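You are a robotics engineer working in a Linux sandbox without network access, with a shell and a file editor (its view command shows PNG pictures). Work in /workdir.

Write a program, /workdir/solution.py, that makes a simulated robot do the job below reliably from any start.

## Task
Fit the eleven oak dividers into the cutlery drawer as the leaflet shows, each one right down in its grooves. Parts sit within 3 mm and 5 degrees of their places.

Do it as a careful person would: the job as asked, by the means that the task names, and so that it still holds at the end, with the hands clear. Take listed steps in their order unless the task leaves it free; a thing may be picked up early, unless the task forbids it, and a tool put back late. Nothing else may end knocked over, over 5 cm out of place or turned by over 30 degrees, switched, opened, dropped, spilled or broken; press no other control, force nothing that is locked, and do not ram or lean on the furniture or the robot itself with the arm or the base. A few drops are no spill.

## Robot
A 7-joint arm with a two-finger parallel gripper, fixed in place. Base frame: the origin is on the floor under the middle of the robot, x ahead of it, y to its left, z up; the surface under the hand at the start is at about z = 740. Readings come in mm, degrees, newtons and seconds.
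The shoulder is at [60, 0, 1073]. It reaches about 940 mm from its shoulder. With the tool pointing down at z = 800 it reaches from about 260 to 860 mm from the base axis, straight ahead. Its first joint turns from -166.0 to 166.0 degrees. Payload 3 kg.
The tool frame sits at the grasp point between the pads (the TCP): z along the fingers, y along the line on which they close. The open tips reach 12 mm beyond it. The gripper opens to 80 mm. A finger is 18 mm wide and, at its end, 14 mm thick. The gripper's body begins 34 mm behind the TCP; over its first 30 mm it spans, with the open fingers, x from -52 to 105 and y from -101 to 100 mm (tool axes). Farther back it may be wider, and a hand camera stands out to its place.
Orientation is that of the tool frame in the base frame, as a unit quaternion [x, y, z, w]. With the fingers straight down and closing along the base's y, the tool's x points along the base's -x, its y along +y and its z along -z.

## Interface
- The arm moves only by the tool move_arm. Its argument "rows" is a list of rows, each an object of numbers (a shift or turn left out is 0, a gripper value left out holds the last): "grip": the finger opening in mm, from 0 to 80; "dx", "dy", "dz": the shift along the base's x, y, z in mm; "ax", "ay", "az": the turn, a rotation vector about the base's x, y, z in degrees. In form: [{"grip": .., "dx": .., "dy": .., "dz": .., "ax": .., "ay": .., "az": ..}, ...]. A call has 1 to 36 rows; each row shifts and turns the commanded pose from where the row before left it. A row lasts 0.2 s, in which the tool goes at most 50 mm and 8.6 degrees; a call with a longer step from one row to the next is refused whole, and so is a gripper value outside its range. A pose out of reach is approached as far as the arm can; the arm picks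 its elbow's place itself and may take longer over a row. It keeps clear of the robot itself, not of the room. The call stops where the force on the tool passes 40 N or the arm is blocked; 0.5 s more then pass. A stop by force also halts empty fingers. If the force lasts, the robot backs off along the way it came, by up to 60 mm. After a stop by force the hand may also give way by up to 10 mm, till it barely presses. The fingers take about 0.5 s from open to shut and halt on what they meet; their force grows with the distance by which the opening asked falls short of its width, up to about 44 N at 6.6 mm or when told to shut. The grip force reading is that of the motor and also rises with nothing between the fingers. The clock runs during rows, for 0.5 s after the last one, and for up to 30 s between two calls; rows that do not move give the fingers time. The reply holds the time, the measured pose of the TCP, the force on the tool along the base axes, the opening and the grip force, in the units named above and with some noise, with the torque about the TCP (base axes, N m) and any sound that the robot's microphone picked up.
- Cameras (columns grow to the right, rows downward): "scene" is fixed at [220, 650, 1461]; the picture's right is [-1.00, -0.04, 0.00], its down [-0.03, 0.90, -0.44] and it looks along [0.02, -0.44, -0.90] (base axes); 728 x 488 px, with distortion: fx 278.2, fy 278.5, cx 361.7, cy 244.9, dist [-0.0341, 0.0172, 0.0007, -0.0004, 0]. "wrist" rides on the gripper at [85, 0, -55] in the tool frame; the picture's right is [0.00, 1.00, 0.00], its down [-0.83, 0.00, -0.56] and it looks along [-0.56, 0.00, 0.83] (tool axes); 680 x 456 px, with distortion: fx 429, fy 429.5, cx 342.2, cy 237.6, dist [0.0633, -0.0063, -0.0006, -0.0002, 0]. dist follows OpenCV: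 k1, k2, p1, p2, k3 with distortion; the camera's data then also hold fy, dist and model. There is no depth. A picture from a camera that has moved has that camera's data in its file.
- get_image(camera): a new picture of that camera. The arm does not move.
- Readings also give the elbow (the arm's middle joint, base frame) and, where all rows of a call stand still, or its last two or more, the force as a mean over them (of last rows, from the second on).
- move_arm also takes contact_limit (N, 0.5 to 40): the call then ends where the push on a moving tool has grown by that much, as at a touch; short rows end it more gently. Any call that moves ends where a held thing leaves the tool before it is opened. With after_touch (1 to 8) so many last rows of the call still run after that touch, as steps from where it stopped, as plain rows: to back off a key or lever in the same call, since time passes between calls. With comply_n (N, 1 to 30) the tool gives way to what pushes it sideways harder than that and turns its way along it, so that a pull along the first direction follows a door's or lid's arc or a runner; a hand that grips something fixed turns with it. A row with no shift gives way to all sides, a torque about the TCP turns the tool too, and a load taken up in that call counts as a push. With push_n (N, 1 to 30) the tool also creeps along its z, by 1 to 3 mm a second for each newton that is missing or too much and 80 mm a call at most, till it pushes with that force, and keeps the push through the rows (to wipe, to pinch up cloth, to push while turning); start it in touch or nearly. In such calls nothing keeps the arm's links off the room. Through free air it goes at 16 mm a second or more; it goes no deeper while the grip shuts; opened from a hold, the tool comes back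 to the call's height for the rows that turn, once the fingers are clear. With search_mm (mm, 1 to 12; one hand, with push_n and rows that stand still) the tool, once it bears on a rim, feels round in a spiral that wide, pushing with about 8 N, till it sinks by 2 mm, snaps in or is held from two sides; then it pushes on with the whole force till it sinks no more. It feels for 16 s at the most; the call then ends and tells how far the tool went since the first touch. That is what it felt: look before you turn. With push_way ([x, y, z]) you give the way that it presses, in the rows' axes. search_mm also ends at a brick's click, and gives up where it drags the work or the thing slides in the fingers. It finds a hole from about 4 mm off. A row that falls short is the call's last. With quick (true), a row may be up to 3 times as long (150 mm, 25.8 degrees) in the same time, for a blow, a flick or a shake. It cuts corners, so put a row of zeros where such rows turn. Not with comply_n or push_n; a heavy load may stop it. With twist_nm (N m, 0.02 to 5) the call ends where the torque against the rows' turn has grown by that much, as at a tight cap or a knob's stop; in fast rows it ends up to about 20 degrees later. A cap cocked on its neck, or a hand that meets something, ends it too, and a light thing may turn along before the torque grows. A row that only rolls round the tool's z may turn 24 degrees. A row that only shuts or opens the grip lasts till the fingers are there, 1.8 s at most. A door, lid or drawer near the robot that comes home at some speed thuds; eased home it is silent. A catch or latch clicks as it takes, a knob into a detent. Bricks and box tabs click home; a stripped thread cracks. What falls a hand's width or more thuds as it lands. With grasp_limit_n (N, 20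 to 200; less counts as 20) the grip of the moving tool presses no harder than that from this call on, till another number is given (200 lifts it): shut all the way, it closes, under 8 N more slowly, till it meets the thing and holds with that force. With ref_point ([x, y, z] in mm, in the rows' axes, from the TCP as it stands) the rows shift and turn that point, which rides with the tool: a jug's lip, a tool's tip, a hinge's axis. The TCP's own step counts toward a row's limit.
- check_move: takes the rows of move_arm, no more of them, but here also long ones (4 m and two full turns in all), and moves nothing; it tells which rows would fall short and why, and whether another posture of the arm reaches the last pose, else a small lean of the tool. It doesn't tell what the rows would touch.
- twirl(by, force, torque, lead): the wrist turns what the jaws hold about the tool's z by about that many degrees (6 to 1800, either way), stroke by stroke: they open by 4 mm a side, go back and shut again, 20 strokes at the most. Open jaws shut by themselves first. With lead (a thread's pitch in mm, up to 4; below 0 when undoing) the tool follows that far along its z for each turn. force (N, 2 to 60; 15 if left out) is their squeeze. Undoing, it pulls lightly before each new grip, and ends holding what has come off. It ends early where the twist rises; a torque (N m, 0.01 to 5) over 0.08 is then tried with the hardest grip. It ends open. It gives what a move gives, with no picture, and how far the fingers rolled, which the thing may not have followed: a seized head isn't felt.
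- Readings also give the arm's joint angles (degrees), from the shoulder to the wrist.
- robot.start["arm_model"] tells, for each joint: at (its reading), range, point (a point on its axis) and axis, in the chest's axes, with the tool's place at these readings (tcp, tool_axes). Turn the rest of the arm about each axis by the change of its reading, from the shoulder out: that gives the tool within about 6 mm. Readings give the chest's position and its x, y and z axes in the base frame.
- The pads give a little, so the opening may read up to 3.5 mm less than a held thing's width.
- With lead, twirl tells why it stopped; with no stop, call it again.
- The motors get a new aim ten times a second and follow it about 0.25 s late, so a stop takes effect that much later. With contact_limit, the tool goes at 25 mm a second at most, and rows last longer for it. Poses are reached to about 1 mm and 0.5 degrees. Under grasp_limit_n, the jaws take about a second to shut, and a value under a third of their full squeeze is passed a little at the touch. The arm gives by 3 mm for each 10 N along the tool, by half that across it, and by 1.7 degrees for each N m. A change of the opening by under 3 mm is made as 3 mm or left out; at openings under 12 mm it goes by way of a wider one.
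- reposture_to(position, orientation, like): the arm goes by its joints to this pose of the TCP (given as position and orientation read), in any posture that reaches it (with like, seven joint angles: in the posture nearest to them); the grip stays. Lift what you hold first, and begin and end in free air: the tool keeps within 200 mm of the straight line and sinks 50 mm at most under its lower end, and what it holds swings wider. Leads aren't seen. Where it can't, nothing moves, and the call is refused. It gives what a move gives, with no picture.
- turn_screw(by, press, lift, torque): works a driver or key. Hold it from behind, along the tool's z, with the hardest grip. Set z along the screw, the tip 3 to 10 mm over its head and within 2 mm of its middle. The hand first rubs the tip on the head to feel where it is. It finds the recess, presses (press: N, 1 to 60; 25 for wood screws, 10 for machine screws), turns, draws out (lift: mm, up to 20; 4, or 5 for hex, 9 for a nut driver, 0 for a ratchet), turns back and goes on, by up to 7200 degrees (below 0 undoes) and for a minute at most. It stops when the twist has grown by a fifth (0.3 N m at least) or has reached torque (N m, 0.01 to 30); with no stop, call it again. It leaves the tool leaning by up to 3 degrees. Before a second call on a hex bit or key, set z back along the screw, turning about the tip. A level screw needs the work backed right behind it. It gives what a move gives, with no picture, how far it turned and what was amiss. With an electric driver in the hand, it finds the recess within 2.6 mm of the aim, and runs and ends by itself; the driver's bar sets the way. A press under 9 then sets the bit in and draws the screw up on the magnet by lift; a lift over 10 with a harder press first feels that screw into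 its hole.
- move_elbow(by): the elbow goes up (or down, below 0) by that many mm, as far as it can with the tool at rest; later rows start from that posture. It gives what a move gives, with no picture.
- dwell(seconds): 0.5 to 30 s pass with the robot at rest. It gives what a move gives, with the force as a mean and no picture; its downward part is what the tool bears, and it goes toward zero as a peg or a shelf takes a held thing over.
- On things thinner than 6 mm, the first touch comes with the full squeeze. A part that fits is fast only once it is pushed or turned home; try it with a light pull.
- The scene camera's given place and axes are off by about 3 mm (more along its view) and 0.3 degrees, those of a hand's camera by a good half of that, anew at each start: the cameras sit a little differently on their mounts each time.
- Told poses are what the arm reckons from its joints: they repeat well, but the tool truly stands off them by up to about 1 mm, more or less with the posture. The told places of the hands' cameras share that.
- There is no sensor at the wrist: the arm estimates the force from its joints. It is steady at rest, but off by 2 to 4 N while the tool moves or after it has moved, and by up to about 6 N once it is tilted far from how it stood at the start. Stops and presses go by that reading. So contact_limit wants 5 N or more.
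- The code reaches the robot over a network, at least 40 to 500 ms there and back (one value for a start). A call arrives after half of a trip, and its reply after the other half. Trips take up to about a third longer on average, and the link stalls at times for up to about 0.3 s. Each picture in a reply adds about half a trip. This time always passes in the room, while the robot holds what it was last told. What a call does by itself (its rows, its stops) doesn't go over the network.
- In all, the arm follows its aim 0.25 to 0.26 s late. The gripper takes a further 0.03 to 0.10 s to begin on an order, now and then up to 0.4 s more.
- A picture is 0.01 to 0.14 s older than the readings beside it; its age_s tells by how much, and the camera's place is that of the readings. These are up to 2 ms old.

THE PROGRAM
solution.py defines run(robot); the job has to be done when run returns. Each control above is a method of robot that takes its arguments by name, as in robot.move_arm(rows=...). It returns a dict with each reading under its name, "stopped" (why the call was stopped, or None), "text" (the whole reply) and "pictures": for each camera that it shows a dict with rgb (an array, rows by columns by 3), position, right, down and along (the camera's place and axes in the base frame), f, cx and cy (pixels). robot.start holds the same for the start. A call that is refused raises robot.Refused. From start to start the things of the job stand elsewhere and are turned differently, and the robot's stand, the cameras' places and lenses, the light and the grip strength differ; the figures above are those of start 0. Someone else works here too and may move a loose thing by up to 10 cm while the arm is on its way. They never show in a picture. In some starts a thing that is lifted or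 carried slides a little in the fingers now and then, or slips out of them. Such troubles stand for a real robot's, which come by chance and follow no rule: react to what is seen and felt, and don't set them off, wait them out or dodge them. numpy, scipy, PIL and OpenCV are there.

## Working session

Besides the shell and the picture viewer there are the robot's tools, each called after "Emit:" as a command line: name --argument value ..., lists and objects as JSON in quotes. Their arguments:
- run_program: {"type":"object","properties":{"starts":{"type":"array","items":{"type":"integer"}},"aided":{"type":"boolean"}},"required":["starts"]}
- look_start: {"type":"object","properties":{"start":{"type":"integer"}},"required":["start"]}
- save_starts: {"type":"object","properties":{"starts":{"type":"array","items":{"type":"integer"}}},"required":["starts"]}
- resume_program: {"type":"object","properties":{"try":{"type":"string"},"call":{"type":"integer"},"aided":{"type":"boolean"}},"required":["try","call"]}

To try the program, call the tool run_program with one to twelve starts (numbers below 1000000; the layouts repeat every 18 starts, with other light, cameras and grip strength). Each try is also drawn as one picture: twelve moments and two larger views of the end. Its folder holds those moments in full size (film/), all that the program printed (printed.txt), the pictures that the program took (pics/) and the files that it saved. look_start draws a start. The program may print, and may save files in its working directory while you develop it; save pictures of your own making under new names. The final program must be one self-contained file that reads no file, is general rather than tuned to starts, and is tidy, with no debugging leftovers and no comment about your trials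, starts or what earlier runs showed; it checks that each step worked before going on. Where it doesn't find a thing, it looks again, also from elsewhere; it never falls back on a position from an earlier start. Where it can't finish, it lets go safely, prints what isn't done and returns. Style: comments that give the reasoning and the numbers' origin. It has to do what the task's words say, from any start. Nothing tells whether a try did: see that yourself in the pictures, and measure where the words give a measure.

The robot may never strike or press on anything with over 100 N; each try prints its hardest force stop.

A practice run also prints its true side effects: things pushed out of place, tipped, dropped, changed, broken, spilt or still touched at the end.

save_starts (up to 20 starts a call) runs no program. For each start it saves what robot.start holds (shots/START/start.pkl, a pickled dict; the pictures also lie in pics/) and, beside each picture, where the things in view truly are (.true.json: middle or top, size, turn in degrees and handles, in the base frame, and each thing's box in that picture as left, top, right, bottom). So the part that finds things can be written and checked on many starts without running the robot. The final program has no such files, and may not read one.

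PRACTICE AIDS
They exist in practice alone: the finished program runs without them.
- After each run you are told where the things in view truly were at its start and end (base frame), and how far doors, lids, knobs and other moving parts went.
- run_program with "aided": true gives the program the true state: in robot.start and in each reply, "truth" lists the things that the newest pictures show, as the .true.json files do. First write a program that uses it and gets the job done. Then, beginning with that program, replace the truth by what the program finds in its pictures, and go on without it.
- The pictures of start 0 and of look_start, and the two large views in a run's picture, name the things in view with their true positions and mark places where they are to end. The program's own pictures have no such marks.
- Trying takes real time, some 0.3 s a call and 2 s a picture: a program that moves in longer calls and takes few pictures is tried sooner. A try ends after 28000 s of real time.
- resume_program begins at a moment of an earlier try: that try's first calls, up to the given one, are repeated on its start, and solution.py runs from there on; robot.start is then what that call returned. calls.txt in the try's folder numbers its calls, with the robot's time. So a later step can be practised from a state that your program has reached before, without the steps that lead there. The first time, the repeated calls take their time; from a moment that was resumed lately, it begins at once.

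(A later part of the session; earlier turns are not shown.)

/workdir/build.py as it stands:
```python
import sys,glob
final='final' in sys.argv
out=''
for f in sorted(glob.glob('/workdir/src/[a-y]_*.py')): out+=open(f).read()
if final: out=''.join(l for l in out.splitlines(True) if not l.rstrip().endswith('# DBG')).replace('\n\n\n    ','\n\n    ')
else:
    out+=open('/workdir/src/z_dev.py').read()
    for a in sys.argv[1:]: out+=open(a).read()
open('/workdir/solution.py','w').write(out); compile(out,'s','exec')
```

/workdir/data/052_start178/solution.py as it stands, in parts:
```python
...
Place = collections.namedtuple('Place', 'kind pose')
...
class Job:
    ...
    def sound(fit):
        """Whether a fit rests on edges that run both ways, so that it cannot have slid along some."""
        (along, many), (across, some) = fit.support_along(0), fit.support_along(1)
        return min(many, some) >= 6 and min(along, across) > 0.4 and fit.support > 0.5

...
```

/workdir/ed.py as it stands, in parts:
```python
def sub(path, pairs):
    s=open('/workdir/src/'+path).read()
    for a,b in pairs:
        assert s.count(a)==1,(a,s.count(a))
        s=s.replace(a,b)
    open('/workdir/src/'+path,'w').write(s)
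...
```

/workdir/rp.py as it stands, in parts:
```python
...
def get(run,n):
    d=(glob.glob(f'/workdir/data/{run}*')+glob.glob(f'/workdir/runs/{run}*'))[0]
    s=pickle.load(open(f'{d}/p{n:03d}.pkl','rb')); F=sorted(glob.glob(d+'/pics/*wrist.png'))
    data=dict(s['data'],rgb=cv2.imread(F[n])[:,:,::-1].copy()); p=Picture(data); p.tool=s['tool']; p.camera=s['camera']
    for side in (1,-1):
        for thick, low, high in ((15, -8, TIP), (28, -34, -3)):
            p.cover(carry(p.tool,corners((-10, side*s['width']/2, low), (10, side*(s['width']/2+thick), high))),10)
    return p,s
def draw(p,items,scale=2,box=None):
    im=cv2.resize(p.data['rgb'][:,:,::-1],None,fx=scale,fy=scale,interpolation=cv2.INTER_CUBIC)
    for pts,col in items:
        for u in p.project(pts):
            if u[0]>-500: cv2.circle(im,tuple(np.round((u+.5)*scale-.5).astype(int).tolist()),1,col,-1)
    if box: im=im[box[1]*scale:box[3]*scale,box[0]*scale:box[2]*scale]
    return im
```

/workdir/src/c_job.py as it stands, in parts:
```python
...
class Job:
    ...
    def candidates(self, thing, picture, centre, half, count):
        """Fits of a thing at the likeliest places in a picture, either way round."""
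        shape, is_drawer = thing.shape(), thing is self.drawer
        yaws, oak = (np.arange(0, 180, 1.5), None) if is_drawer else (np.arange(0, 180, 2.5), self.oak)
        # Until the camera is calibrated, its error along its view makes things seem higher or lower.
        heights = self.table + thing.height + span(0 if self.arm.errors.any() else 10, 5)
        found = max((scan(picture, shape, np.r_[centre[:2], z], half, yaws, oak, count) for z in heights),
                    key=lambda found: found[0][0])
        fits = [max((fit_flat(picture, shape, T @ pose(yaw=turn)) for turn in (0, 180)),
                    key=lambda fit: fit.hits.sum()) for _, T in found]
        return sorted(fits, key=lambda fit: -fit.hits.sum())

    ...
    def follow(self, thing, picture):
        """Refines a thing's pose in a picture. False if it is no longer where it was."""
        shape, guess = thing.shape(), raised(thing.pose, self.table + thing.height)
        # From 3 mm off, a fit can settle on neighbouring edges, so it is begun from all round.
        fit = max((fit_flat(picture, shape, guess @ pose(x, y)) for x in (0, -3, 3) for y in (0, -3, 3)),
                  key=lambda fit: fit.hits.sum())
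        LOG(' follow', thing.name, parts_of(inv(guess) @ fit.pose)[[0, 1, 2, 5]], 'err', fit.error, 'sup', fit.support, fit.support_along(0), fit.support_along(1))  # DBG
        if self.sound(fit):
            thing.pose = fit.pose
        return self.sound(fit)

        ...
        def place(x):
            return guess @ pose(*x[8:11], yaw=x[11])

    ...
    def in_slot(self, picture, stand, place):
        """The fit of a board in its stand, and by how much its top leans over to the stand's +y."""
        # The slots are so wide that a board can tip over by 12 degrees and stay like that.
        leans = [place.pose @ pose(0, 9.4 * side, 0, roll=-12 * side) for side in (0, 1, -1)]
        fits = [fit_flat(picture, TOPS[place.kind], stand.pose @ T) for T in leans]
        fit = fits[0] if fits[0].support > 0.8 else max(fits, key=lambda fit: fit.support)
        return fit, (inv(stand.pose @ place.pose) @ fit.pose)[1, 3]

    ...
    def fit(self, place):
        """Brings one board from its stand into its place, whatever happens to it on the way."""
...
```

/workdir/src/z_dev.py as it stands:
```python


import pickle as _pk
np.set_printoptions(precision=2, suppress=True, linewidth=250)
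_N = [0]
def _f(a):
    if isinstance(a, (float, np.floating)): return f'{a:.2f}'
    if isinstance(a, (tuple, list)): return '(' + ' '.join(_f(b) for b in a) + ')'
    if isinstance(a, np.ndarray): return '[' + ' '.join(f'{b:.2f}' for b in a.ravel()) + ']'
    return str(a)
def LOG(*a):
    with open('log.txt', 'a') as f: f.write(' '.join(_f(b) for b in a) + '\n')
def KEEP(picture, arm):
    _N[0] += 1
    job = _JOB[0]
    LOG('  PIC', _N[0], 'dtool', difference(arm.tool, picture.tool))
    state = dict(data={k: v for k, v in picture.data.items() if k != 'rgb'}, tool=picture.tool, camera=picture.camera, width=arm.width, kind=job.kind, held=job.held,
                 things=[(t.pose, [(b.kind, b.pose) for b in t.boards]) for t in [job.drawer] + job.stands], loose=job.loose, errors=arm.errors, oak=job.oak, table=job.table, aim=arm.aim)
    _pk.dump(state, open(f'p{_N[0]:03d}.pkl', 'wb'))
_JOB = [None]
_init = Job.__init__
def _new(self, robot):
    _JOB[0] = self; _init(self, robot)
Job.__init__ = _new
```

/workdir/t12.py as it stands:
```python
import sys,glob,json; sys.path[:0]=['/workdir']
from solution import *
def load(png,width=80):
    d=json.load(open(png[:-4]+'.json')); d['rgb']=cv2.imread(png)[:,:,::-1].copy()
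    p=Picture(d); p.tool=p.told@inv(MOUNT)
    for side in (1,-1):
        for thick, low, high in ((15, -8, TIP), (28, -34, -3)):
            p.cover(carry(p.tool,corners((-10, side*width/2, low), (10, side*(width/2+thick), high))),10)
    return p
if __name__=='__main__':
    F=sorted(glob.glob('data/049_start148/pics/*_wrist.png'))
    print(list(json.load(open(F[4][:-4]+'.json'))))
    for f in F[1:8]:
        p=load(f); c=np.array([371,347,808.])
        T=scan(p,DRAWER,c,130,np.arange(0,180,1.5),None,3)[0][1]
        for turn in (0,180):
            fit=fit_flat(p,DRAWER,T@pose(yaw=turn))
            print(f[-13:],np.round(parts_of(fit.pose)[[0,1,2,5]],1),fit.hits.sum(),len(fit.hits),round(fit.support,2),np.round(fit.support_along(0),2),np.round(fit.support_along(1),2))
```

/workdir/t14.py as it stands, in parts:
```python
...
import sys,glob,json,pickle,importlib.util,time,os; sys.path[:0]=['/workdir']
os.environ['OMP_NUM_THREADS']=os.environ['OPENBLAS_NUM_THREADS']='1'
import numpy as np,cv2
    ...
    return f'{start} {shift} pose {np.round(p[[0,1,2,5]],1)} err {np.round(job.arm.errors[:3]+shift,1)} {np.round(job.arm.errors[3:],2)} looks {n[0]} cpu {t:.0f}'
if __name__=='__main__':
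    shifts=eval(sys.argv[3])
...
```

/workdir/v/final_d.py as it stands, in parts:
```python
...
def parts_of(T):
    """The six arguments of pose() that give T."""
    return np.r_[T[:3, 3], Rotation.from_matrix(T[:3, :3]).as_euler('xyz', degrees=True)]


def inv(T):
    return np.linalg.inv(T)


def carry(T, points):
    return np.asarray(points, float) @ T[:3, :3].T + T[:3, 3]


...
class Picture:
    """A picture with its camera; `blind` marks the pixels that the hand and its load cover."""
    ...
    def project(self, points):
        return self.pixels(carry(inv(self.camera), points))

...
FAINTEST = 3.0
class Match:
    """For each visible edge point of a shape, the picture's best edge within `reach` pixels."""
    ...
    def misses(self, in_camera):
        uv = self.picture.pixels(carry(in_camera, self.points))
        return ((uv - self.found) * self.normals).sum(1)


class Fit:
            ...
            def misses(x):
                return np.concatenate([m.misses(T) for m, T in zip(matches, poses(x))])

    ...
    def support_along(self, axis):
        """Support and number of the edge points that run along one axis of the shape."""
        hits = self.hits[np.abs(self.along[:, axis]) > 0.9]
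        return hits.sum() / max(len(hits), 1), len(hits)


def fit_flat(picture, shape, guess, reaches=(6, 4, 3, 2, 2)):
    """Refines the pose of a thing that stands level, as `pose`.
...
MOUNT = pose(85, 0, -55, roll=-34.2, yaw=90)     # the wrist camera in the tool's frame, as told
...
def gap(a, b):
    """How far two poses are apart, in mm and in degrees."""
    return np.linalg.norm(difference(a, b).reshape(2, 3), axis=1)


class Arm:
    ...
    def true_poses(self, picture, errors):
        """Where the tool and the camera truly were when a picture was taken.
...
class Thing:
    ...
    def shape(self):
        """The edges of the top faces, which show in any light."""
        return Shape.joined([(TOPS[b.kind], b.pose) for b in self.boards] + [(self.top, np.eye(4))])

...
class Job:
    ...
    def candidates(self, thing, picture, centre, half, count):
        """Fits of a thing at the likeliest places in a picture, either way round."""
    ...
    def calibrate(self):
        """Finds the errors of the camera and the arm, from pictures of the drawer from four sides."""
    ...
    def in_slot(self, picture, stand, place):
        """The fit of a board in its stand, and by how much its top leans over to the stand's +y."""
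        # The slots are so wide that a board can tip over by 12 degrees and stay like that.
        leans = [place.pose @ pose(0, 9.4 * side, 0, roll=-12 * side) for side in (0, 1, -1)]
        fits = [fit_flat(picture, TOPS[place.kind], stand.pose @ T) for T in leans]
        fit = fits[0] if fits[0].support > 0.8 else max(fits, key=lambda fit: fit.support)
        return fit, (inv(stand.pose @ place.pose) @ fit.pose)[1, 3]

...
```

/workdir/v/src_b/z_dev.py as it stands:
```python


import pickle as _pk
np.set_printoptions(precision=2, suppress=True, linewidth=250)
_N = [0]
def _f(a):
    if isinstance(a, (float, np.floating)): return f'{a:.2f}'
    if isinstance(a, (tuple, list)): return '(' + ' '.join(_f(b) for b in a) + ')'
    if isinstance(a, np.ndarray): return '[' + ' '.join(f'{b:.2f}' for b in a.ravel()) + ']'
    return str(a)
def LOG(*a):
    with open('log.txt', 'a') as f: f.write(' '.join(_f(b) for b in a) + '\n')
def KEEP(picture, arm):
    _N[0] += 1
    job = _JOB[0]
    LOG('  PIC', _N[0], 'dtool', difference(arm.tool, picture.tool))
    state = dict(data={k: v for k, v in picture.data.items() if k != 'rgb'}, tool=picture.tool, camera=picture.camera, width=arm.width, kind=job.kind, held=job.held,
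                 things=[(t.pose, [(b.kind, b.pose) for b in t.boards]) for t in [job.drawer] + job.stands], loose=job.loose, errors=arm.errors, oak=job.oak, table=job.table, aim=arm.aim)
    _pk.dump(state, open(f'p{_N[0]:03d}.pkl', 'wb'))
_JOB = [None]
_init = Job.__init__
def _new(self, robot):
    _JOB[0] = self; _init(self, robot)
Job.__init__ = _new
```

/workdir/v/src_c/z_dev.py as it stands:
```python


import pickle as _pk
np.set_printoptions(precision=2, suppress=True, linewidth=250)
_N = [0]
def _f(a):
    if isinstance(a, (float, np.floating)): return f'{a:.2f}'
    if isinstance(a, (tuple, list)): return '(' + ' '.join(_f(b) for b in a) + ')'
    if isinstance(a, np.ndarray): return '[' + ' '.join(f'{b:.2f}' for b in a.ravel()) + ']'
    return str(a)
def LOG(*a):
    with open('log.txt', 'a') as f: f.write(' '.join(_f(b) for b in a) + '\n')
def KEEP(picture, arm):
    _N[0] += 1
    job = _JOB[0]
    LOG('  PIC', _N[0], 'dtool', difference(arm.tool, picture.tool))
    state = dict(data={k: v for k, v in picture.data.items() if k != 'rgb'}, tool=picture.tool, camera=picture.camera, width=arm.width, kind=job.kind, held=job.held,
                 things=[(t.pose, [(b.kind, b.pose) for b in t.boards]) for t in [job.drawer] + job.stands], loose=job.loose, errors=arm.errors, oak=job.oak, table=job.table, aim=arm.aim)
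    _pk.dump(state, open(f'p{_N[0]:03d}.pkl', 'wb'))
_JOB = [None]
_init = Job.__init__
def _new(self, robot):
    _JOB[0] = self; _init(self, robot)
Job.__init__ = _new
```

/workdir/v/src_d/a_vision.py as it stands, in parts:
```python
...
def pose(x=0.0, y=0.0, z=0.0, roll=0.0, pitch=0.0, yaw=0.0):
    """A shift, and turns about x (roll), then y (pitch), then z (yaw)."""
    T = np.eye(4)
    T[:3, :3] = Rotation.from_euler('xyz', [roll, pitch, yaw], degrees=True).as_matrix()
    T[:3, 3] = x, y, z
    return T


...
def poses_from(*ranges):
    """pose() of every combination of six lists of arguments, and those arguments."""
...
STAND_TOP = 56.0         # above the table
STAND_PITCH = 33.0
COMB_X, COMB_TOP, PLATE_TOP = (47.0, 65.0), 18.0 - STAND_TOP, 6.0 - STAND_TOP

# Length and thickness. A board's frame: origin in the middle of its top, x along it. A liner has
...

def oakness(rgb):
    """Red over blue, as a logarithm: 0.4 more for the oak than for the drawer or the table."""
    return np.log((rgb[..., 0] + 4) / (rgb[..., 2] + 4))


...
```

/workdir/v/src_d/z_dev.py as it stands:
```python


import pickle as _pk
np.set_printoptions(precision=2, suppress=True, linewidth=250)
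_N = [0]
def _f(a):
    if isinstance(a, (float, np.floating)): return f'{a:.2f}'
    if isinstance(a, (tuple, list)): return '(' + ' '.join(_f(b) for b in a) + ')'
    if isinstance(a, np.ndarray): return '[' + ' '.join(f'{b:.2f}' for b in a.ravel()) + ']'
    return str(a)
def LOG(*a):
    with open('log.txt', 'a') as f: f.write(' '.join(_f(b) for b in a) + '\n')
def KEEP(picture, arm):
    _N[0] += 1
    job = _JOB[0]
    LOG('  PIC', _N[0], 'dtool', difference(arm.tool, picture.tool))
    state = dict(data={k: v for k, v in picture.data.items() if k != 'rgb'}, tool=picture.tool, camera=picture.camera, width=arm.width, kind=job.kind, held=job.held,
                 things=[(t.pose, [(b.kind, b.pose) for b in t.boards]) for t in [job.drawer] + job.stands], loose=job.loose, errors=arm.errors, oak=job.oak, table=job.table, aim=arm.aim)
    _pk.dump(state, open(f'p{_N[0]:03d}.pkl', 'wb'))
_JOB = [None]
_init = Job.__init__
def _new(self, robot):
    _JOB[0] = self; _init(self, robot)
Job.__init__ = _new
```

View /workdir/pics/sheet.png

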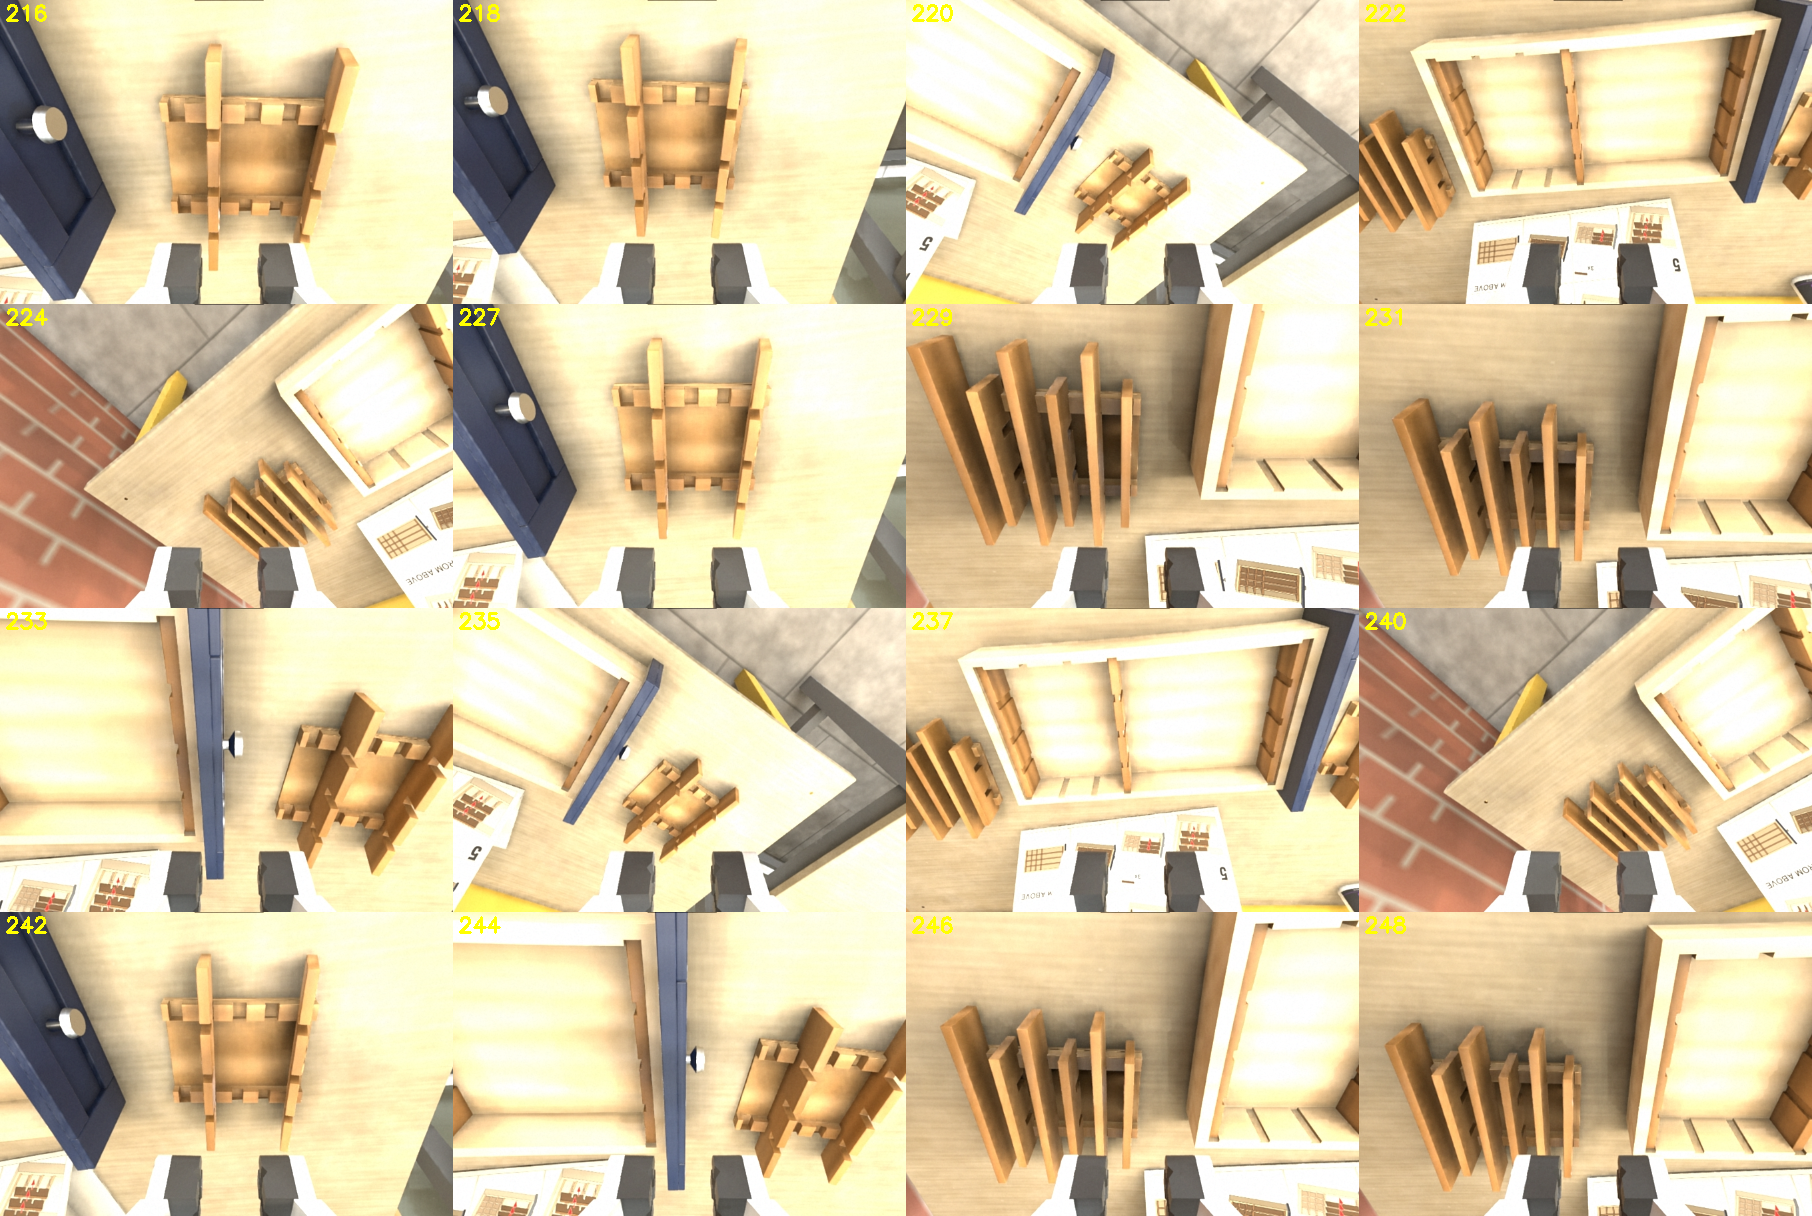

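```bash
cd /workdir; cat > t16.py <<'E'
import sys,glob,json,pickle; sys.path[:0]=['/workdir']
from t12 import *
np.set_printoptions(precision=2,suppress=True,linewidth=200)
st=pickle.load(open('shots/2/start.pkl','rb'))
class R: start=st
job=Job(R())
d='data/052_start182/pics/'
F=sorted(glob.glob(d+'*_wrist.png'))
D=[]
for f in F[1:12]:
    x=json.load(open(f[:-4]+'.json')); x['rgb']=cv2.imread(f)[:,:,::-1].copy()
    D.append((Picture(x).told@inv(MOUNT),x))
R.get_image=lambda s,camera:{'pictures':{'wrist':min(D,key=lambda t:gap(t[0],job.arm.aim)@(1,4))[1]}}
def travel(T): job.arm.aim=T
job.travel=travel
job.calibrate()
print(job.arm.errors,job.oak,job.table)
stand=job.stands[0]; stand.boards=[b for b in stand.boards if b.kind=='three-slot divider']
pics={}
for n in (216,218,227,242):
    p=load(d+f'{n}_wrist.png',20); p.tool,p.camera=job.arm.true_poses(p,job.arm.errors); pics[n]=p
    fits=job.candidates(stand,p,np.array([180,690,0.]),130,3)
    f=fits[0]
    print(n,parts_of(f.pose),f.support,f.support_along(0),f.support_along(1))
    for b in stand.boards:
        g,lean=job.in_slot(p,type('S',(),{'pose':f.pose}),b); print('   board',g.x,g.support,g.support_along(0),g.support_along(1))
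    g=fit_flat(p,stand.top,f.pose); print('   combs',g.x,g.support,g.support_along(0),g.support_along(1))
    im=cv2.resize(p.data['rgb'][:,:,::-1],None,fx=2,fy=2,interpolation=cv2.INTER_CUBIC)
    m=Match(p,stand.shape(),inv(p.camera)@f.pose,2)
    for uv,miss,s in zip(p.project(carry(f.pose,m.points)),m.misses(inv(p.camera)@f.pose),m.strength):
        cv2.circle(im,tuple(np.round(uv*2+.5).astype(int)),2,(0,160,0) if abs(miss)<1 and s>FAINTEST else (255,0,0) if s<=FAINTEST else (0,0,255),-1)
    cv2.imwrite(f'pics/o{n}.png',im)
pickle.dump((job.arm.errors,job.oak,job.table),open('pics/c182.pkl','wb'))
E
python t16.py
```

```text
[-0.54 -0.66  0.45  0.04  0.05 -0.03 -0.02 -0.  ] 0.20270014 739.1828079187517
216 [195.67 684.83 795.49   0.     0.    39.05] 0.6680851063829787 (np.float64(0.6211180124223602), 322) (np.float64(0.7702702702702703), 148)
   board [ 0.33  0.13 -0.49 -0.18] 0.7569444444444444 (np.float64(0.7166666666666667), 120) (np.float64(0.9583333333333334), 24)
   board [ 1.39  0.61 -1.01  0.07] 0.9 (np.float64(0.9047619047619048), 84) (np.float64(0.875), 16)
   combs [ 0.31 -0.18 -0.49  0.16] 0.796875 (np.float64(0.7361111111111112), 144) (np.float64(0.875), 112)
218 [200.94 676.78 797.54   0.     0.    39.08] 0.5096774193548387 (np.float64(0.5596330275229358), 327) (np.float64(0.391304347826087), 138)
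   board [ 0.33  0.19 -0.67  0.02] 0.784 (np.float64(0.8076923076923077), 104) (np.float64(0.6666666666666666), 21)
   board [ 0.55  0.22 -0.18  0.08] 0.9024390243902439 (np.float64(0.9509803921568627), 102) (np.float64(0.6666666666666666), 21)
   combs [ 0.37 -0.44 -0.98  0.09] 0.34375 (np.float64(0.2708333333333333), 144) (np.float64(0.4375), 112)
227 [200.48 676.33 798.01   0.     0.    39.12] 0.4603854389721627 (np.float64(0.5169230769230769), 325) (np.float64(0.33098591549295775), 142)
   board [ 0.26  0.23 -0.68 -0.01] 0.7446808510638298 (np.float64(0.7692307692307693), 117) (np.float64(0.625), 24)
   board [ 0.88  0.19 -0.32  0.03] 0.8661417322834646 (np.float64(0.9245283018867925), 106) (np.float64(0.5714285714285714), 21)
   combs [ 0.8  -0.67 -1.16  0.05] 0.3125 (np.float64(0.2222222222222222), 144) (np.float64(0.42857142857142855), 112)
242 [200.93 676.68 797.87   0.     0.    39.09] 0.48268398268398266 (np.float64(0.5125), 320) (np.float64(0.4154929577464789), 142)
   board [ 0.04  0.22 -0.72  0.03] 0.8333333333333334 (np.float64(0.8666666666666667), 120) (np.float64(0.6666666666666666), 24)
   board [ 0.51  0.22 -0.26  0.08] 0.8699186991869918 (np.float64(0.9313725490196079), 102) (np.float64(0.5714285714285714), 21)
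   combs [ 0.47 -0.62 -1.13  0.05] 0.328125 (np.float64(0.2152777777777778), 144) (np.float64(0.4732142857142857), 112)
```

View /workdir/pics/o218.png

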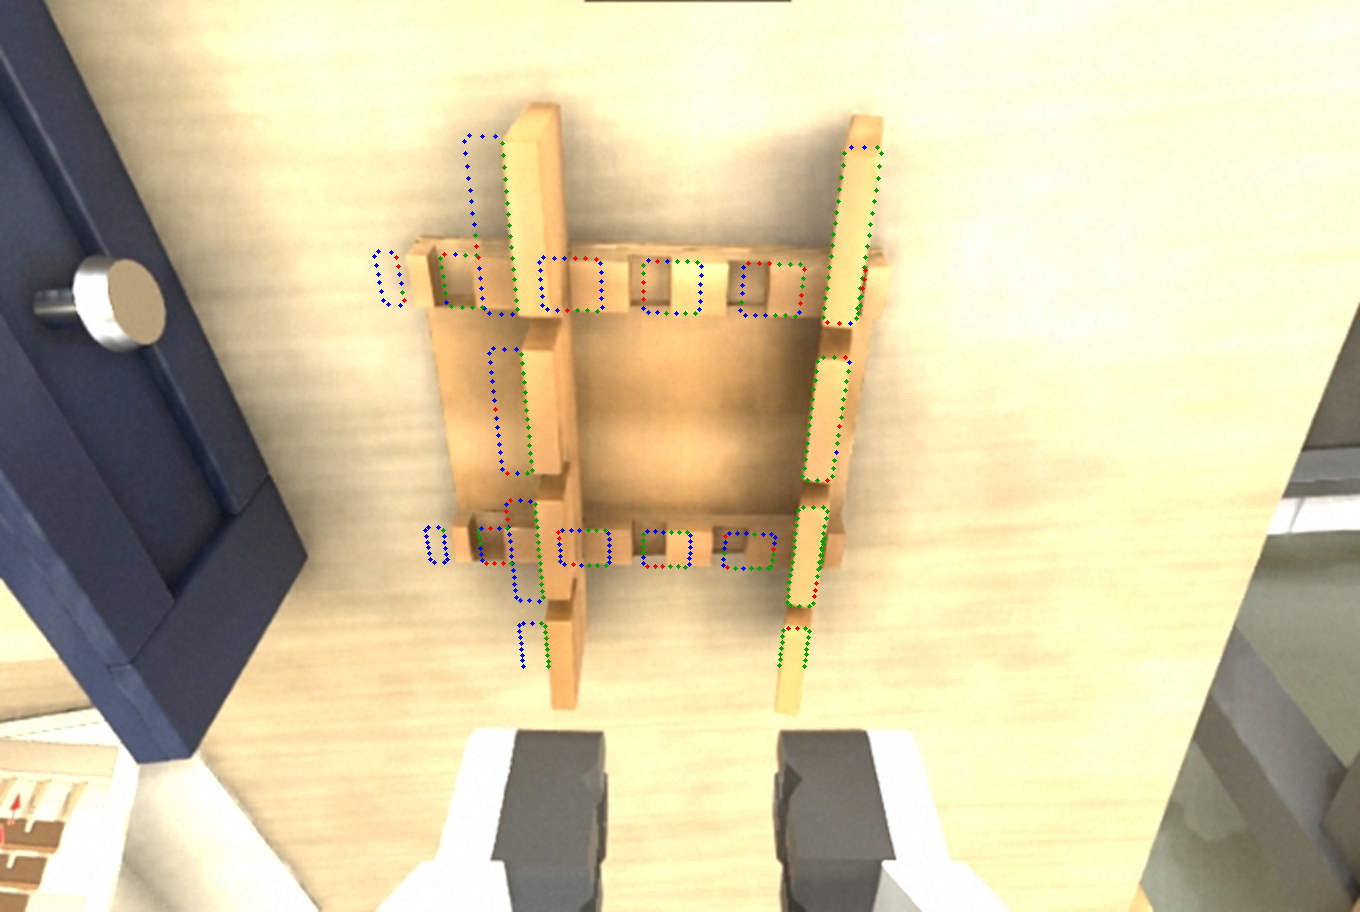

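```bash
cd /workdir; cat > e17.py <<'E'
from ed import *
sub('src/a_vision.py',[("""STAND_PITCH = 33.0
""","""STAND_PITCH = 33.0
TIPPED = 9.4             # a board can tip over by 12 degrees in its wide slots, and its top so far
""")])
sub('src/c_job.py',[("""        fits = [max((fit_flat(picture, shape, T @ pose(yaw=turn)) for turn in (0, 180)),
                    key=lambda fit: fit.hits.sum()) for _, T in found]
""","""        # A board that has tipped over in its stand can draw the scan along with its top.
        starts = poses_from([0], [0] if is_drawer else [0, TIPPED, -TIPPED], [0], [0], [0], [0, 180])[0]
        fits = [max((fit_flat(picture, shape, T @ start) for start in starts), key=lambda fit: fit.hits.sum())
                for _, T in found]
"""),
("""        # The slots are so wide that a board can tip over by 12 degrees and stay like that.
        leans = [place.pose @ pose(0, 9.4 * side, 0, roll=-12 * side) for side in (0, 1, -1)]
""","""        leans = [place.pose @ pose(0, TIPPED * side, 0, roll=-12 * side) for side in (0, 1, -1)]
""")])
E
python e17.py && python build.py && python t16.py 2>&1 | sed 's/np.float64//g' | cut -c1-170; ls data | tr '\n' ' ' | cut -c1-3000; ls data/051_start166 | head -5
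```

```text
007_start7 008_start1 008_start11 008_start15 008_start16 008_start8 008_start9 009 011 012 013_start15 013_start3 013_start7 013_start9 014_start15 014_start3 015_start0 015_start10 015_start12 015_start5 019_start0 020_start10 021_start1 021_start14 021_start17 021_start2 021_start6 022_start17 023_start6 024_start2 025_start14 026_start1 027_start1 028_start108 028_start109 028_start110 028_start111 028_start112 028_start113 028_start114 028_start115 028_start116 029_start116 030_start1 031_start1 032_start1 033_start117 033_start118 033_start119 033_start120 033_start121 033_start122 033_start123 033_start124 033_start125 033_start126 033_start127 033_start128 034_start120 035_start114 035_start120 036_start129 036_start130 036_start131 036_start132 036_start133 036_start134 036_start135 036_start136 036_start137 036_start138 036_start139 036_start140 041_start137 041_start155 041_start173 042_start173 043_start173 044_start155 047_start173 048_start155 048_start173 048_start191 049_start141 049_start142 049_start143 049_start144 049_start145 049_start146 049_start147 049_start148 049_start149 049_start150 049_start151 049_start152 050_start148 050_start153 050_start154 050_start156 050_start157 050_start158 050_start159 050_start160 050_start161 050_start162 050_start163 050_start164 051_start165 051_start166 051_start167 051_start168 051_start169 051_start170 051_start171 051_start172 051_start174 051_start175 051_start176 051_start177 052_start178 052_start179 052_start180 052_start181 052_start182 052_start183 052_start184 052_start185 052_start186 052_start187 052_start188 052_start189 
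calls.txt
film
film.png
log.txt
p001.pklTraceback (most recent call last):
  File "/workdir/e17.py", line 2, in <module>
    sub('src/a_vision.py',[("""STAND_PITCH = 33.0
    ~~~^^^^^^^^^^^^^^^^^^^^^^^^^^^^^^^^^^^^^^^^^^
    ""","""STAND_PITCH = 33.0
    ^^^^^^^^^^^^^^^^^^^^^^^^^
    TIPPED = 9.4             # a board can tip over by 12 degrees in its wide slots, and its top so far
    ^^^^^^^^^^^^^^^^^^^^^^^^^^^^^^^^^^^^^^^^^^^^^^^^^^^^^^^^^^^^^^^^^^^^^^^^^^^^^^^^^^^^^^^^^^^^^^^^^^^
    """)])
    ^^^^^^
  File "/workdir/ed.py", line 2, in sub
    s=open('/workdir/src/'+path).read()
      ~~~~^^^^^^^^^^^^^^^^^^^^^^
FileNotFoundError: [Errno 2] No such file or directory: '/workdir/src/src/a_vision.py'
```

```bash
cd /workdir; sed -i "s#'src/#'#" e17.py; python e17.py && python build.py && python t16.py 2>&1 | sed 's/np.float64//g' | grep -v '^  ' | cut -c1-170; cat rp.py | head -40; nproc
```

```text
[-0.54 -0.66  0.45  0.04  0.05 -0.03 -0.02 -0.  ] 0.20270014 739.1828079187517
216 [195.67 684.83 795.49   0.     0.    39.05] 0.6680851063829787 ((0.6211180124223602), 322) ((0.7702702702702703), 148)
218 [196.36 684.71 794.93   0.     0.    39.12] 0.6894273127753304 ((0.6487341772151899), 316) ((0.782608695652174), 138)
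227 [195.93 684.68 795.27   0.     0.    39.13] 0.632016632016632 ((0.5625), 336) ((0.7931034482758621), 145)
242 [196.18 684.84 795.22   0.     0.    39.15] 0.68 ((0.6181818181818182), 330) ((0.8206896551724138), 145)
import sys,glob,pickle; sys.path[:0]=['/workdir']
import importlib,solution; from solution import *
def get(run,n):
    d=(glob.glob(f'/workdir/data/{run}*')+glob.glob(f'/workdir/runs/{run}*'))[0]
    s=pickle.load(open(f'{d}/p{n:03d}.pkl','rb')); F=sorted(glob.glob(d+'/pics/*wrist.png'))
    data=dict(s['data'],rgb=cv2.imread(F[n])[:,:,::-1].copy()); p=Picture(data); p.tool=s['tool']; p.camera=s['camera']
    for side in (1,-1):
        for thick, low, high in ((15, -8, TIP), (28, -34, -3)):
            p.cover(carry(p.tool,corners((-10, side*s['width']/2, low), (10, side*(s['width']/2+thick), high))),10)
    return p,s
def draw(p,items,scale=2,box=None):
    im=cv2.resize(p.data['rgb'][:,:,::-1],None,fx=scale,fy=scale,interpolation=cv2.INTER_CUBIC)
    for pts,col in items:
        for u in p.project(pts):
            if u[0]>-500: cv2.circle(im,tuple(np.round((u+.5)*scale-.5).astype(int).tolist()),1,col,-1)
    if box: im=im[box[1]*scale:box[3]*scale,box[0]*scale:box[2]*scale]
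    return im
2
```

```bash
cd /workdir; cat > t17.py <<'E'
import os; os.environ['OMP_NUM_THREADS']=os.environ['OPENBLAS_NUM_THREADS']='1'
from rp import *
import solution as S
from multiprocessing import Pool
cv2.setNumThreads(1)
st=pickle.load(open('shots/2/start.pkl','rb'))
class R: start=st
def one(d):
    run=d.split('/')[-1]; out=[]; n_ok=0
    N=len(glob.glob(d+'/p*.pkl'))
    for n in range(1,N):
        s=pickle.load(open(f'{d}/p{n:03d}.pkl','rb')); s2=pickle.load(open(f'{d}/p{n+1:03d}.pkl','rb'))
        if s['kind'] or s['oak'] is None or s['loose'] is not None: continue
        p=None
        for i in (1,2):
            T=s2['things'][i][0]
            if T is None or not s['things'][i][1]: continue
            seen=carry(inv(s['camera']),T[:3,3])
            if seen[2]>330 or np.abs(seen[:2]/seen[2]).max()>0.42: continue
            if p is None: p,_=get(run,n)
            job=Job(R()); job.arm.errors=s['errors']; job.oak=s['oak']; job.table=s['table']
            stand=job.stands[i-1]; stand.boards=[Place(*b) for b in s['things'][i][1]]
            f=job.candidates(stand,p,T[:3,3]+(20,-15,0),130,3)[0]
            e=parts_of(inv(T)@f.pose)
            if np.abs(e[:2]).max()>3 or not job.sound(f): out.append((n,i,len(stand.boards),np.round(e[[0,1,5]],1).tolist(),round(f.support,2),bool(job.sound(f))))
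            else: n_ok+=1
    return run,n_ok,out
if __name__=='__main__':
    with Pool(2) as P:
        for r in P.imap(one,sorted(glob.glob('data/05[01]_*')+glob.glob('data/036_*'))): print(str(r).replace('np.float64',''),flush=True)
E
time python t17.py
```

```text
('036_start129', 13, [(11, 1, 5, [0.0, -35.0, 0.0], (0.95), True)])
('036_start130', 13, [])
('036_start131', 13, [(11, 1, 5, [0.0, -10.0, 0.0], (0.97), True)])
('036_start132', 13, [(11, 1, 5, [-0.0, -35.0, 0.0], (0.98), True)])
('036_start133', 13, [])
('036_start134', 13, [(11, 1, 5, [-0.0, -20.0, -0.0], (0.96), True)])
('036_start135', 13, [(11, 1, 5, [0.0, -15.0, -0.0], (0.96), True)])
('036_start136', 13, [(35, 2, 6, [-0.0, 42.0, -0.0], (0.95), True)])
('036_start137', 11, [(11, 1, 5, [0.0, -23.0, -0.0], (0.98), True), (56, 2, 5, [-5.8, -0.0, -0.0], (0.81), False), (71, 2, 2, [-6.2, -0.0, 0.0], (0.71), False)])
('036_start138', 13, [])
('036_start139', 13, [])
('036_start140', 13, [(34, 2, 6, [0.0, 19.0, -0.0], (0.92), True)])
('050_start148', 13, [])
('050_start153', 12, [(11, 1, 5, [-0.0, -15.0, 0.0], (0.96), True), (61, 2, 1, [-8.9, -0.0, -0.0], (0.61), False)])
('050_start154', 13, [(35, 2, 6, [-0.0, 42.0, -0.0], (0.95), True)])
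('050_start156', 13, [])
('050_start157', 12, [(64, 2, 1, [-10.6, -0.0, -0.0], (0.63), True)])
('050_start158', 13, [(38, 2, 6, [-0.0, 20.0, 0.0], (0.9), True)])
('050_start159', 21, [(40, 2, 6, [-0.0, 23.0, -0.0], (0.94), True)])
('050_start160', 13, [(11, 1, 5, [-0.0, -37.0, 0.0], (0.97), True)])
('050_start161', 13, [(11, 1, 5, [0.0, -9.0, -0.0], (0.97), True)])
('050_start162', 13, [(11, 1, 5, [-0.0, -27.0, -0.0], (0.98), True)])
('050_start163', 13, [])
('050_start164', 13, [(11, 1, 5, [0.0, -20.0, 0.0], (0.95), True)])
('051_start165', 13, [(11, 1, 5, [-0.0, -35.0, 0.0], (0.97), True)])
('051_start166', 13, [])
('051_start167', 12, [(11, 1, 5, [0.0, -11.0, -0.0], (0.98), True), (58, 2, 2, [-6.3, -0.0, -0.0], (0.72), False)])
('051_start168', 13, [(11, 1, 5, [-0.0, -34.0, 0.0], (0.96), True)])
('051_start169', 13, [])
('051_start170', 13, [(11, 1, 5, [0.0, -20.0, 0.0], (0.98), True)])
('051_start171', 13, [(11, 1, 5, [-0.0, -15.0, -0.0], (0.98), True)])
('051_start172', 13, [(35, 2, 6, [-0.0, 42.0, 0.0], (0.92), True)])
('051_start174', 14, [])
('051_start175', 13, [])
('051_start176', 13, [(34, 2, 6, [-0.0, 19.0, 0.0], (0.93), True)])
('051_start177', 13, [(35, 2, 6, [0.0, 24.0, 0.0], (0.95), True)])
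real	2m52.378s
user	5m6.324s
sys	0m5.997s
```

```bash
cd /workdir; cat > t18.py <<'E'
from rp import *
import importlib.util
spec=importlib.util.spec_from_file_location('old','v/final_d.py'); O=importlib.util.module_from_spec(spec); spec.loader.exec_module(O)
st=pickle.load(open('shots/2/start.pkl','rb'))
class R: start=st
ims=[]
for run,n in (('036_start137',56),('036_start137',71),('050_start153',61),('050_start157',64),('051_start167',58)):
    p,s=get(run,n); _,s2=get(run,n+1); T=s2['things'][2][0]
    items=[]
    for M,col in ((O,None),(solution,(0,0,255))):
        job=M.Job(R()); job.arm.errors=s['errors']; job.oak=s['oak']; job.table=s['table']
        stand=job.stands[1]; stand.boards=[Place(*b) for b in s['things'][2][1]]
        f=job.candidates(stand,p,T[:3,3]+(20,-15,0),130,3)[0]
        print(run,n,M.__name__,parts_of(inv(T)@f.pose),f.hits.sum(),round(f.support,2),np.round(f.support_along(0),2),np.round(f.support_along(1),2))
        if col: items.append((carry(f.pose,stand.shape().points),col))
    f=fit_flat(p,stand.shape(),T); print('   at stored',f.hits.sum(),round(f.support,2),np.round(f.support_along(1),2))
    items.append((carry(T,stand.shape().points),(0,255,0)))
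    ims.append(draw(p,items,1))
ims.append(ims[0]*0)
cv2.imwrite('pics/sheet.png',np.vstack([np.hstack(ims[:3]),np.hstack(ims[3:])]))
E
python t18.py
```

```text
036_start137 56 old [-5.83 -0.    0.01  0.    0.   -0.01] 642 0.81 [  0.93 654.  ] [  0.24 134.  ]
036_start137 56 solution [-5.83 -0.    0.01  0.    0.   -0.01] 642 0.81 [  0.93 654.  ] [  0.24 134.  ]
   at stored 744 0.96 [  0.91 134.  ]
036_start137 71 old [-6.17 -0.01 -0.01  0.    0.    0.  ] 397 0.71 [  0.89 404.  ] [  0.23 157.  ]
036_start137 71 solution [-6.17 -0.01 -0.01  0.    0.    0.  ] 397 0.71 [  0.89 404.  ] [  0.23 157.  ]
   at stored 541 0.97 [  0.99 157.  ]
050_start153 61 old [-8.89 -0.02  0.04  0.    0.   -0.04] 295 0.61 [  0.82 320.  ] [  0.2 162. ]
050_start153 61 solution [-8.89 -0.02  0.04  0.    0.   -0.04] 295 0.61 [  0.82 320.  ] [  0.2 162. ]
   at stored 470 0.98 [  0.96 162.  ]
050_start157 64 old [-10.56  -0.03   0.08   0.     0.    -0.03] 296 0.63 [  0.75 306.  ] [  0.4 161. ]
050_start157 64 solution [-10.56  -0.03   0.08   0.     0.    -0.03] 296 0.63 [  0.75 306.  ] [  0.4 161. ]
   at stored 446 0.95 [  0.95 162.  ]
051_start167 58 old [-6.26 -0.03 -0.15  0.    0.   -0.02] 404 0.72 [  0.88 408.  ] [  0.3 157. ]
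051_start167 58 solution [-6.26 -0.03 -0.15  0.    0.   -0.02] 404 0.72 [  0.88 408.  ] [  0.3 157. ]
   at stored 527 0.94 [  0.98 157.  ]
```

View /workdir/pics/sheet.png

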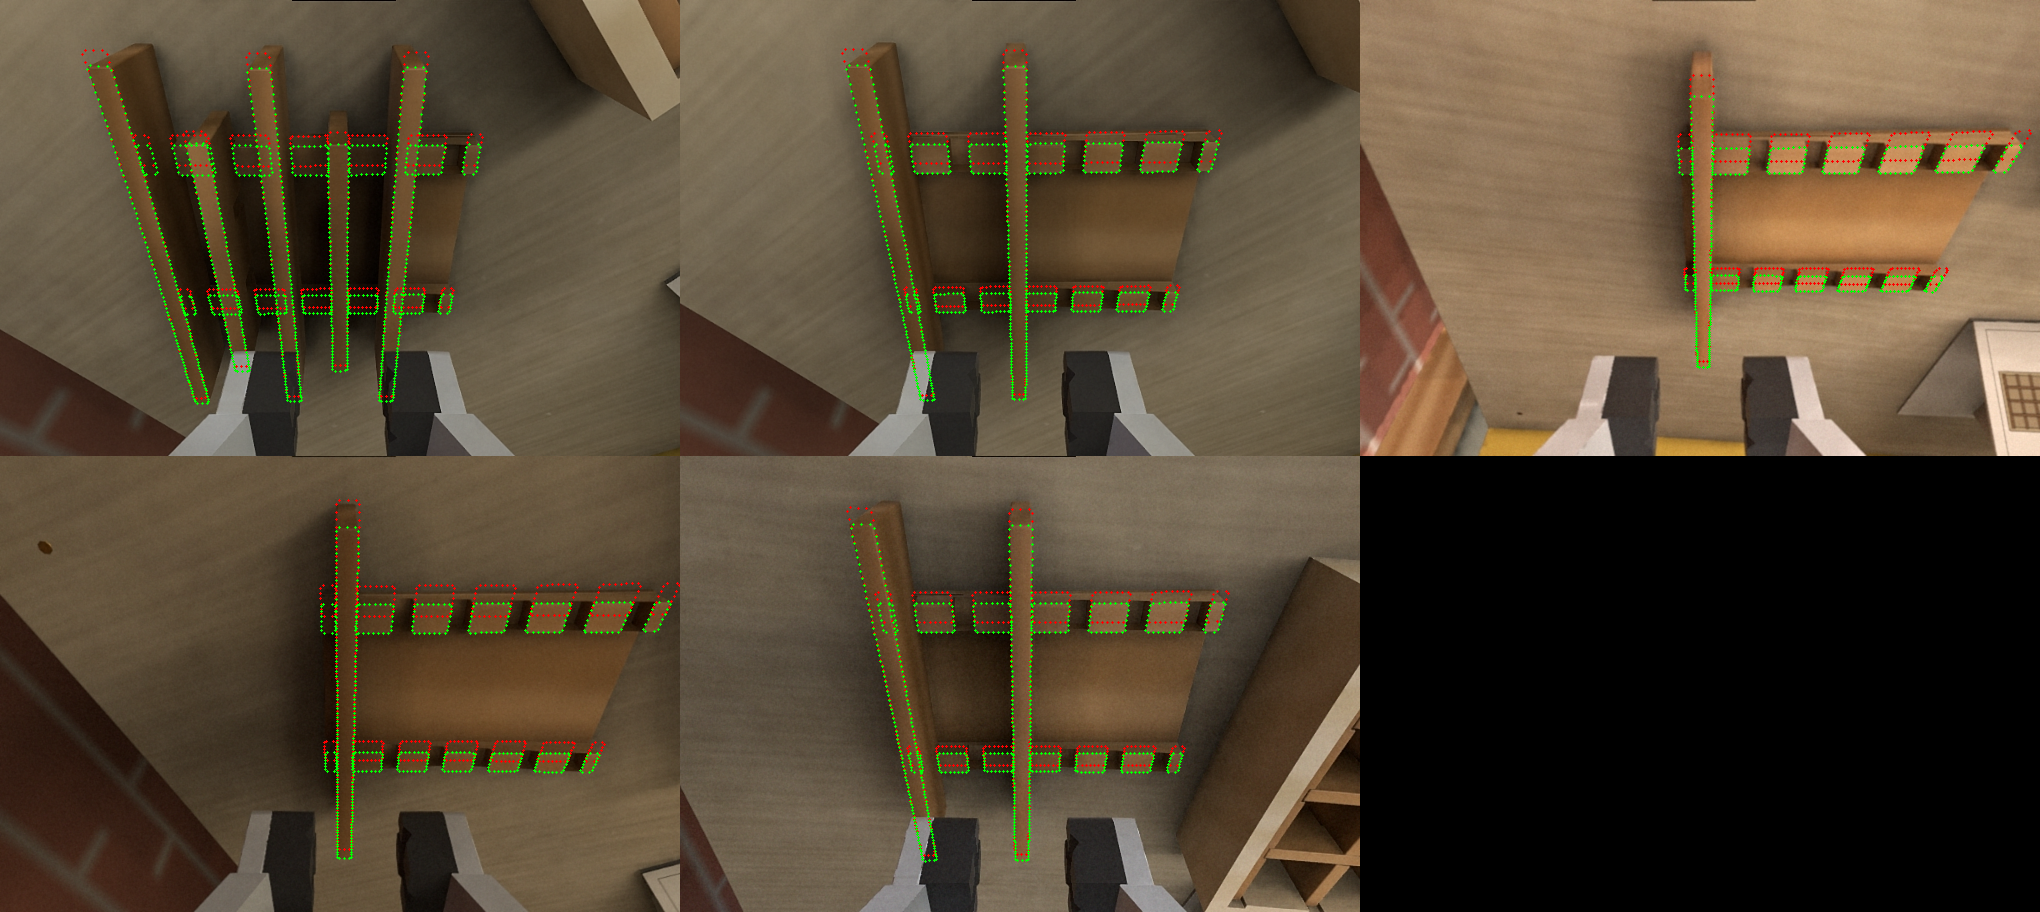

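```bash
cd /workdir; cat > e18.py <<'E'
from ed import *
sub('a_vision.py',[("""TIPPED = 9.4             # a board can tip over by 12 degrees in its wide slots, and its top so far
""",""),
("""def oakness(rgb):""",'''def fit_around(picture, shape, guess, reach, turns=(0,)):
    """The best of the level fits that are begun at a guess and at `reach` from it all round."""
    shifts = sorted({0, -reach, reach}, key=abs)
    starts = poses_from(shifts, shifts, [0], [0], [0], turns)[0]
    return max((fit_flat(picture, shape, guess @ start) for start in starts), key=lambda fit: fit.hits.sum())


def oakness(rgb):''')])
sub('c_job.py',[("""        # A board that has tipped over in its stand can draw the scan along with its top.
        starts = poses_from([0], [0] if is_drawer else [0, TIPPED, -TIPPED], [0], [0], [0], [0, 180])[0]
        fits = [max((fit_flat(picture, shape, T @ start) for start in starts), key=lambda fit: fit.hits.sum())
                for _, T in found]
""","""        # A board that leans in its stand, or the lower edges of the ends, draw the scan 6 to 10 mm off.
        fits = [fit_around(picture, shape, T, 0 if is_drawer else 8, (0, 180)) for _, T in found]
"""),
("""        leans = [place.pose @ pose(0, TIPPED * side, 0, roll=-12 * side) for side in (0, 1, -1)]
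""","""        # The slots are so wide that a board can tip over by 12 degrees and stay like that.
        leans = [place.pose @ pose(0, 9.4 * side, 0, roll=-12 * side) for side in (0, 1, -1)]
"""),
("""        fit = max((fit_flat(picture, shape, guess @ pose(x, y)) for x in (0, -3, 3) for y in (0, -3, 3)),
                  key=lambda fit: fit.hits.sum())
""","""        fit = fit_around(picture, shape, guess, 3)
""")])
E
python e18.py && python build.py && python t16.py 2>&1 | sed 's/np.float64//g' | grep -v '^  ' | cut -c1-170; python t18.py | grep solution; time python t17.py | grep -v '\[\])' | sed -E 's/\([0-9]+, [12], [56], \[-?0.0, -?[0-9]+.0, -?0.0\], \(0.9[0-9]*\), True\)//' | grep -v '\[\])'
```

```text
[-0.54 -0.66  0.45  0.04  0.05 -0.03 -0.02 -0.  ] 0.20270014 739.1828079187517
216 [195.67 684.83 795.49   0.     0.    39.05] 0.6680851063829787 ((0.6211180124223602), 322) ((0.7702702702702703), 148)
218 [196.36 684.71 794.93   0.     0.    39.12] 0.6916299559471366 ((0.6518987341772152), 316) ((0.782608695652174), 138)
227 [195.93 684.67 795.28   0.     0.    39.13] 0.632016632016632 ((0.5625), 336) ((0.7931034482758621), 145)
242 [196.17 684.84 795.22   0.     0.    39.15] 0.68 ((0.6181818181818182), 330) ((0.8206896551724138), 145)
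036_start137 56 solution [ 0. -0. -0.  0.  0.  0.] 744 0.96 [  0.97 638.  ] [  0.91 134.  ]
036_start137 71 solution [ 0. -0.  0.  0.  0. -0.] 541 0.97 [  0.96 400.  ] [  0.99 157.  ]
050_start153 61 solution [-0. -0.  0.  0.  0. -0.] 470 0.98 [  0.98 320.  ] [  0.96 162.  ]
050_start157 64 solution [ 0.01  0.   -0.    0.    0.    0.  ] 447 0.95 [  0.95 308.  ] [  0.96 162.  ]
051_start167 58 solution [-0.  0. -0.  0.  0.  0.] 525 0.94 [  0.92 404.  ] [  0.97 157.  ]
('036_start140', 12, [, (55, 2, 2, [-4.7, -0.6, 0.0], (0.61), False)])
('050_start158', 12, [, (66, 2, 2, [-16.0, -0.8, -0.1], (0.61), True)])
real	7m14.625s
user	12m50.115s
sys	0m6.948s
```

```bash
cd /workdir; sed -i "s/^for run,n in .*/for run,n in (('036_start140',55),('050_start158',66)):/; s/^ims.append(ims\[0\]\*0)//; s/^cv2.imwrite.*/cv2.imwrite('pics\/sheet.png',np.hstack(ims))/" t18.py; python t18.py
```

```text
036_start140 55 old [ 0.  0. -0.  0.  0. -0.] 326 0.59 [  0.44 398.  ] [  0.95 157.  ]
036_start140 55 solution [-4.65 -0.59 -3.78  0.    0.    0.02] 339 0.61 [  0.73 403.  ] [  0.28 157.  ]
   at stored 321 0.58 [  0.94 157.  ]
050_start158 66 old [-0.1   0.04  0.13  0.    0.   -0.03] 344 0.62 [  0.56 399.  ] [  0.78 157.  ]
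050_start158 66 solution [-15.95  -0.77  -2.71   0.     0.    -0.06] 347 0.61 [  0.67 412.  ] [  0.46 157.  ]
   at stored 347 0.62 [  0.81 157.  ]
```

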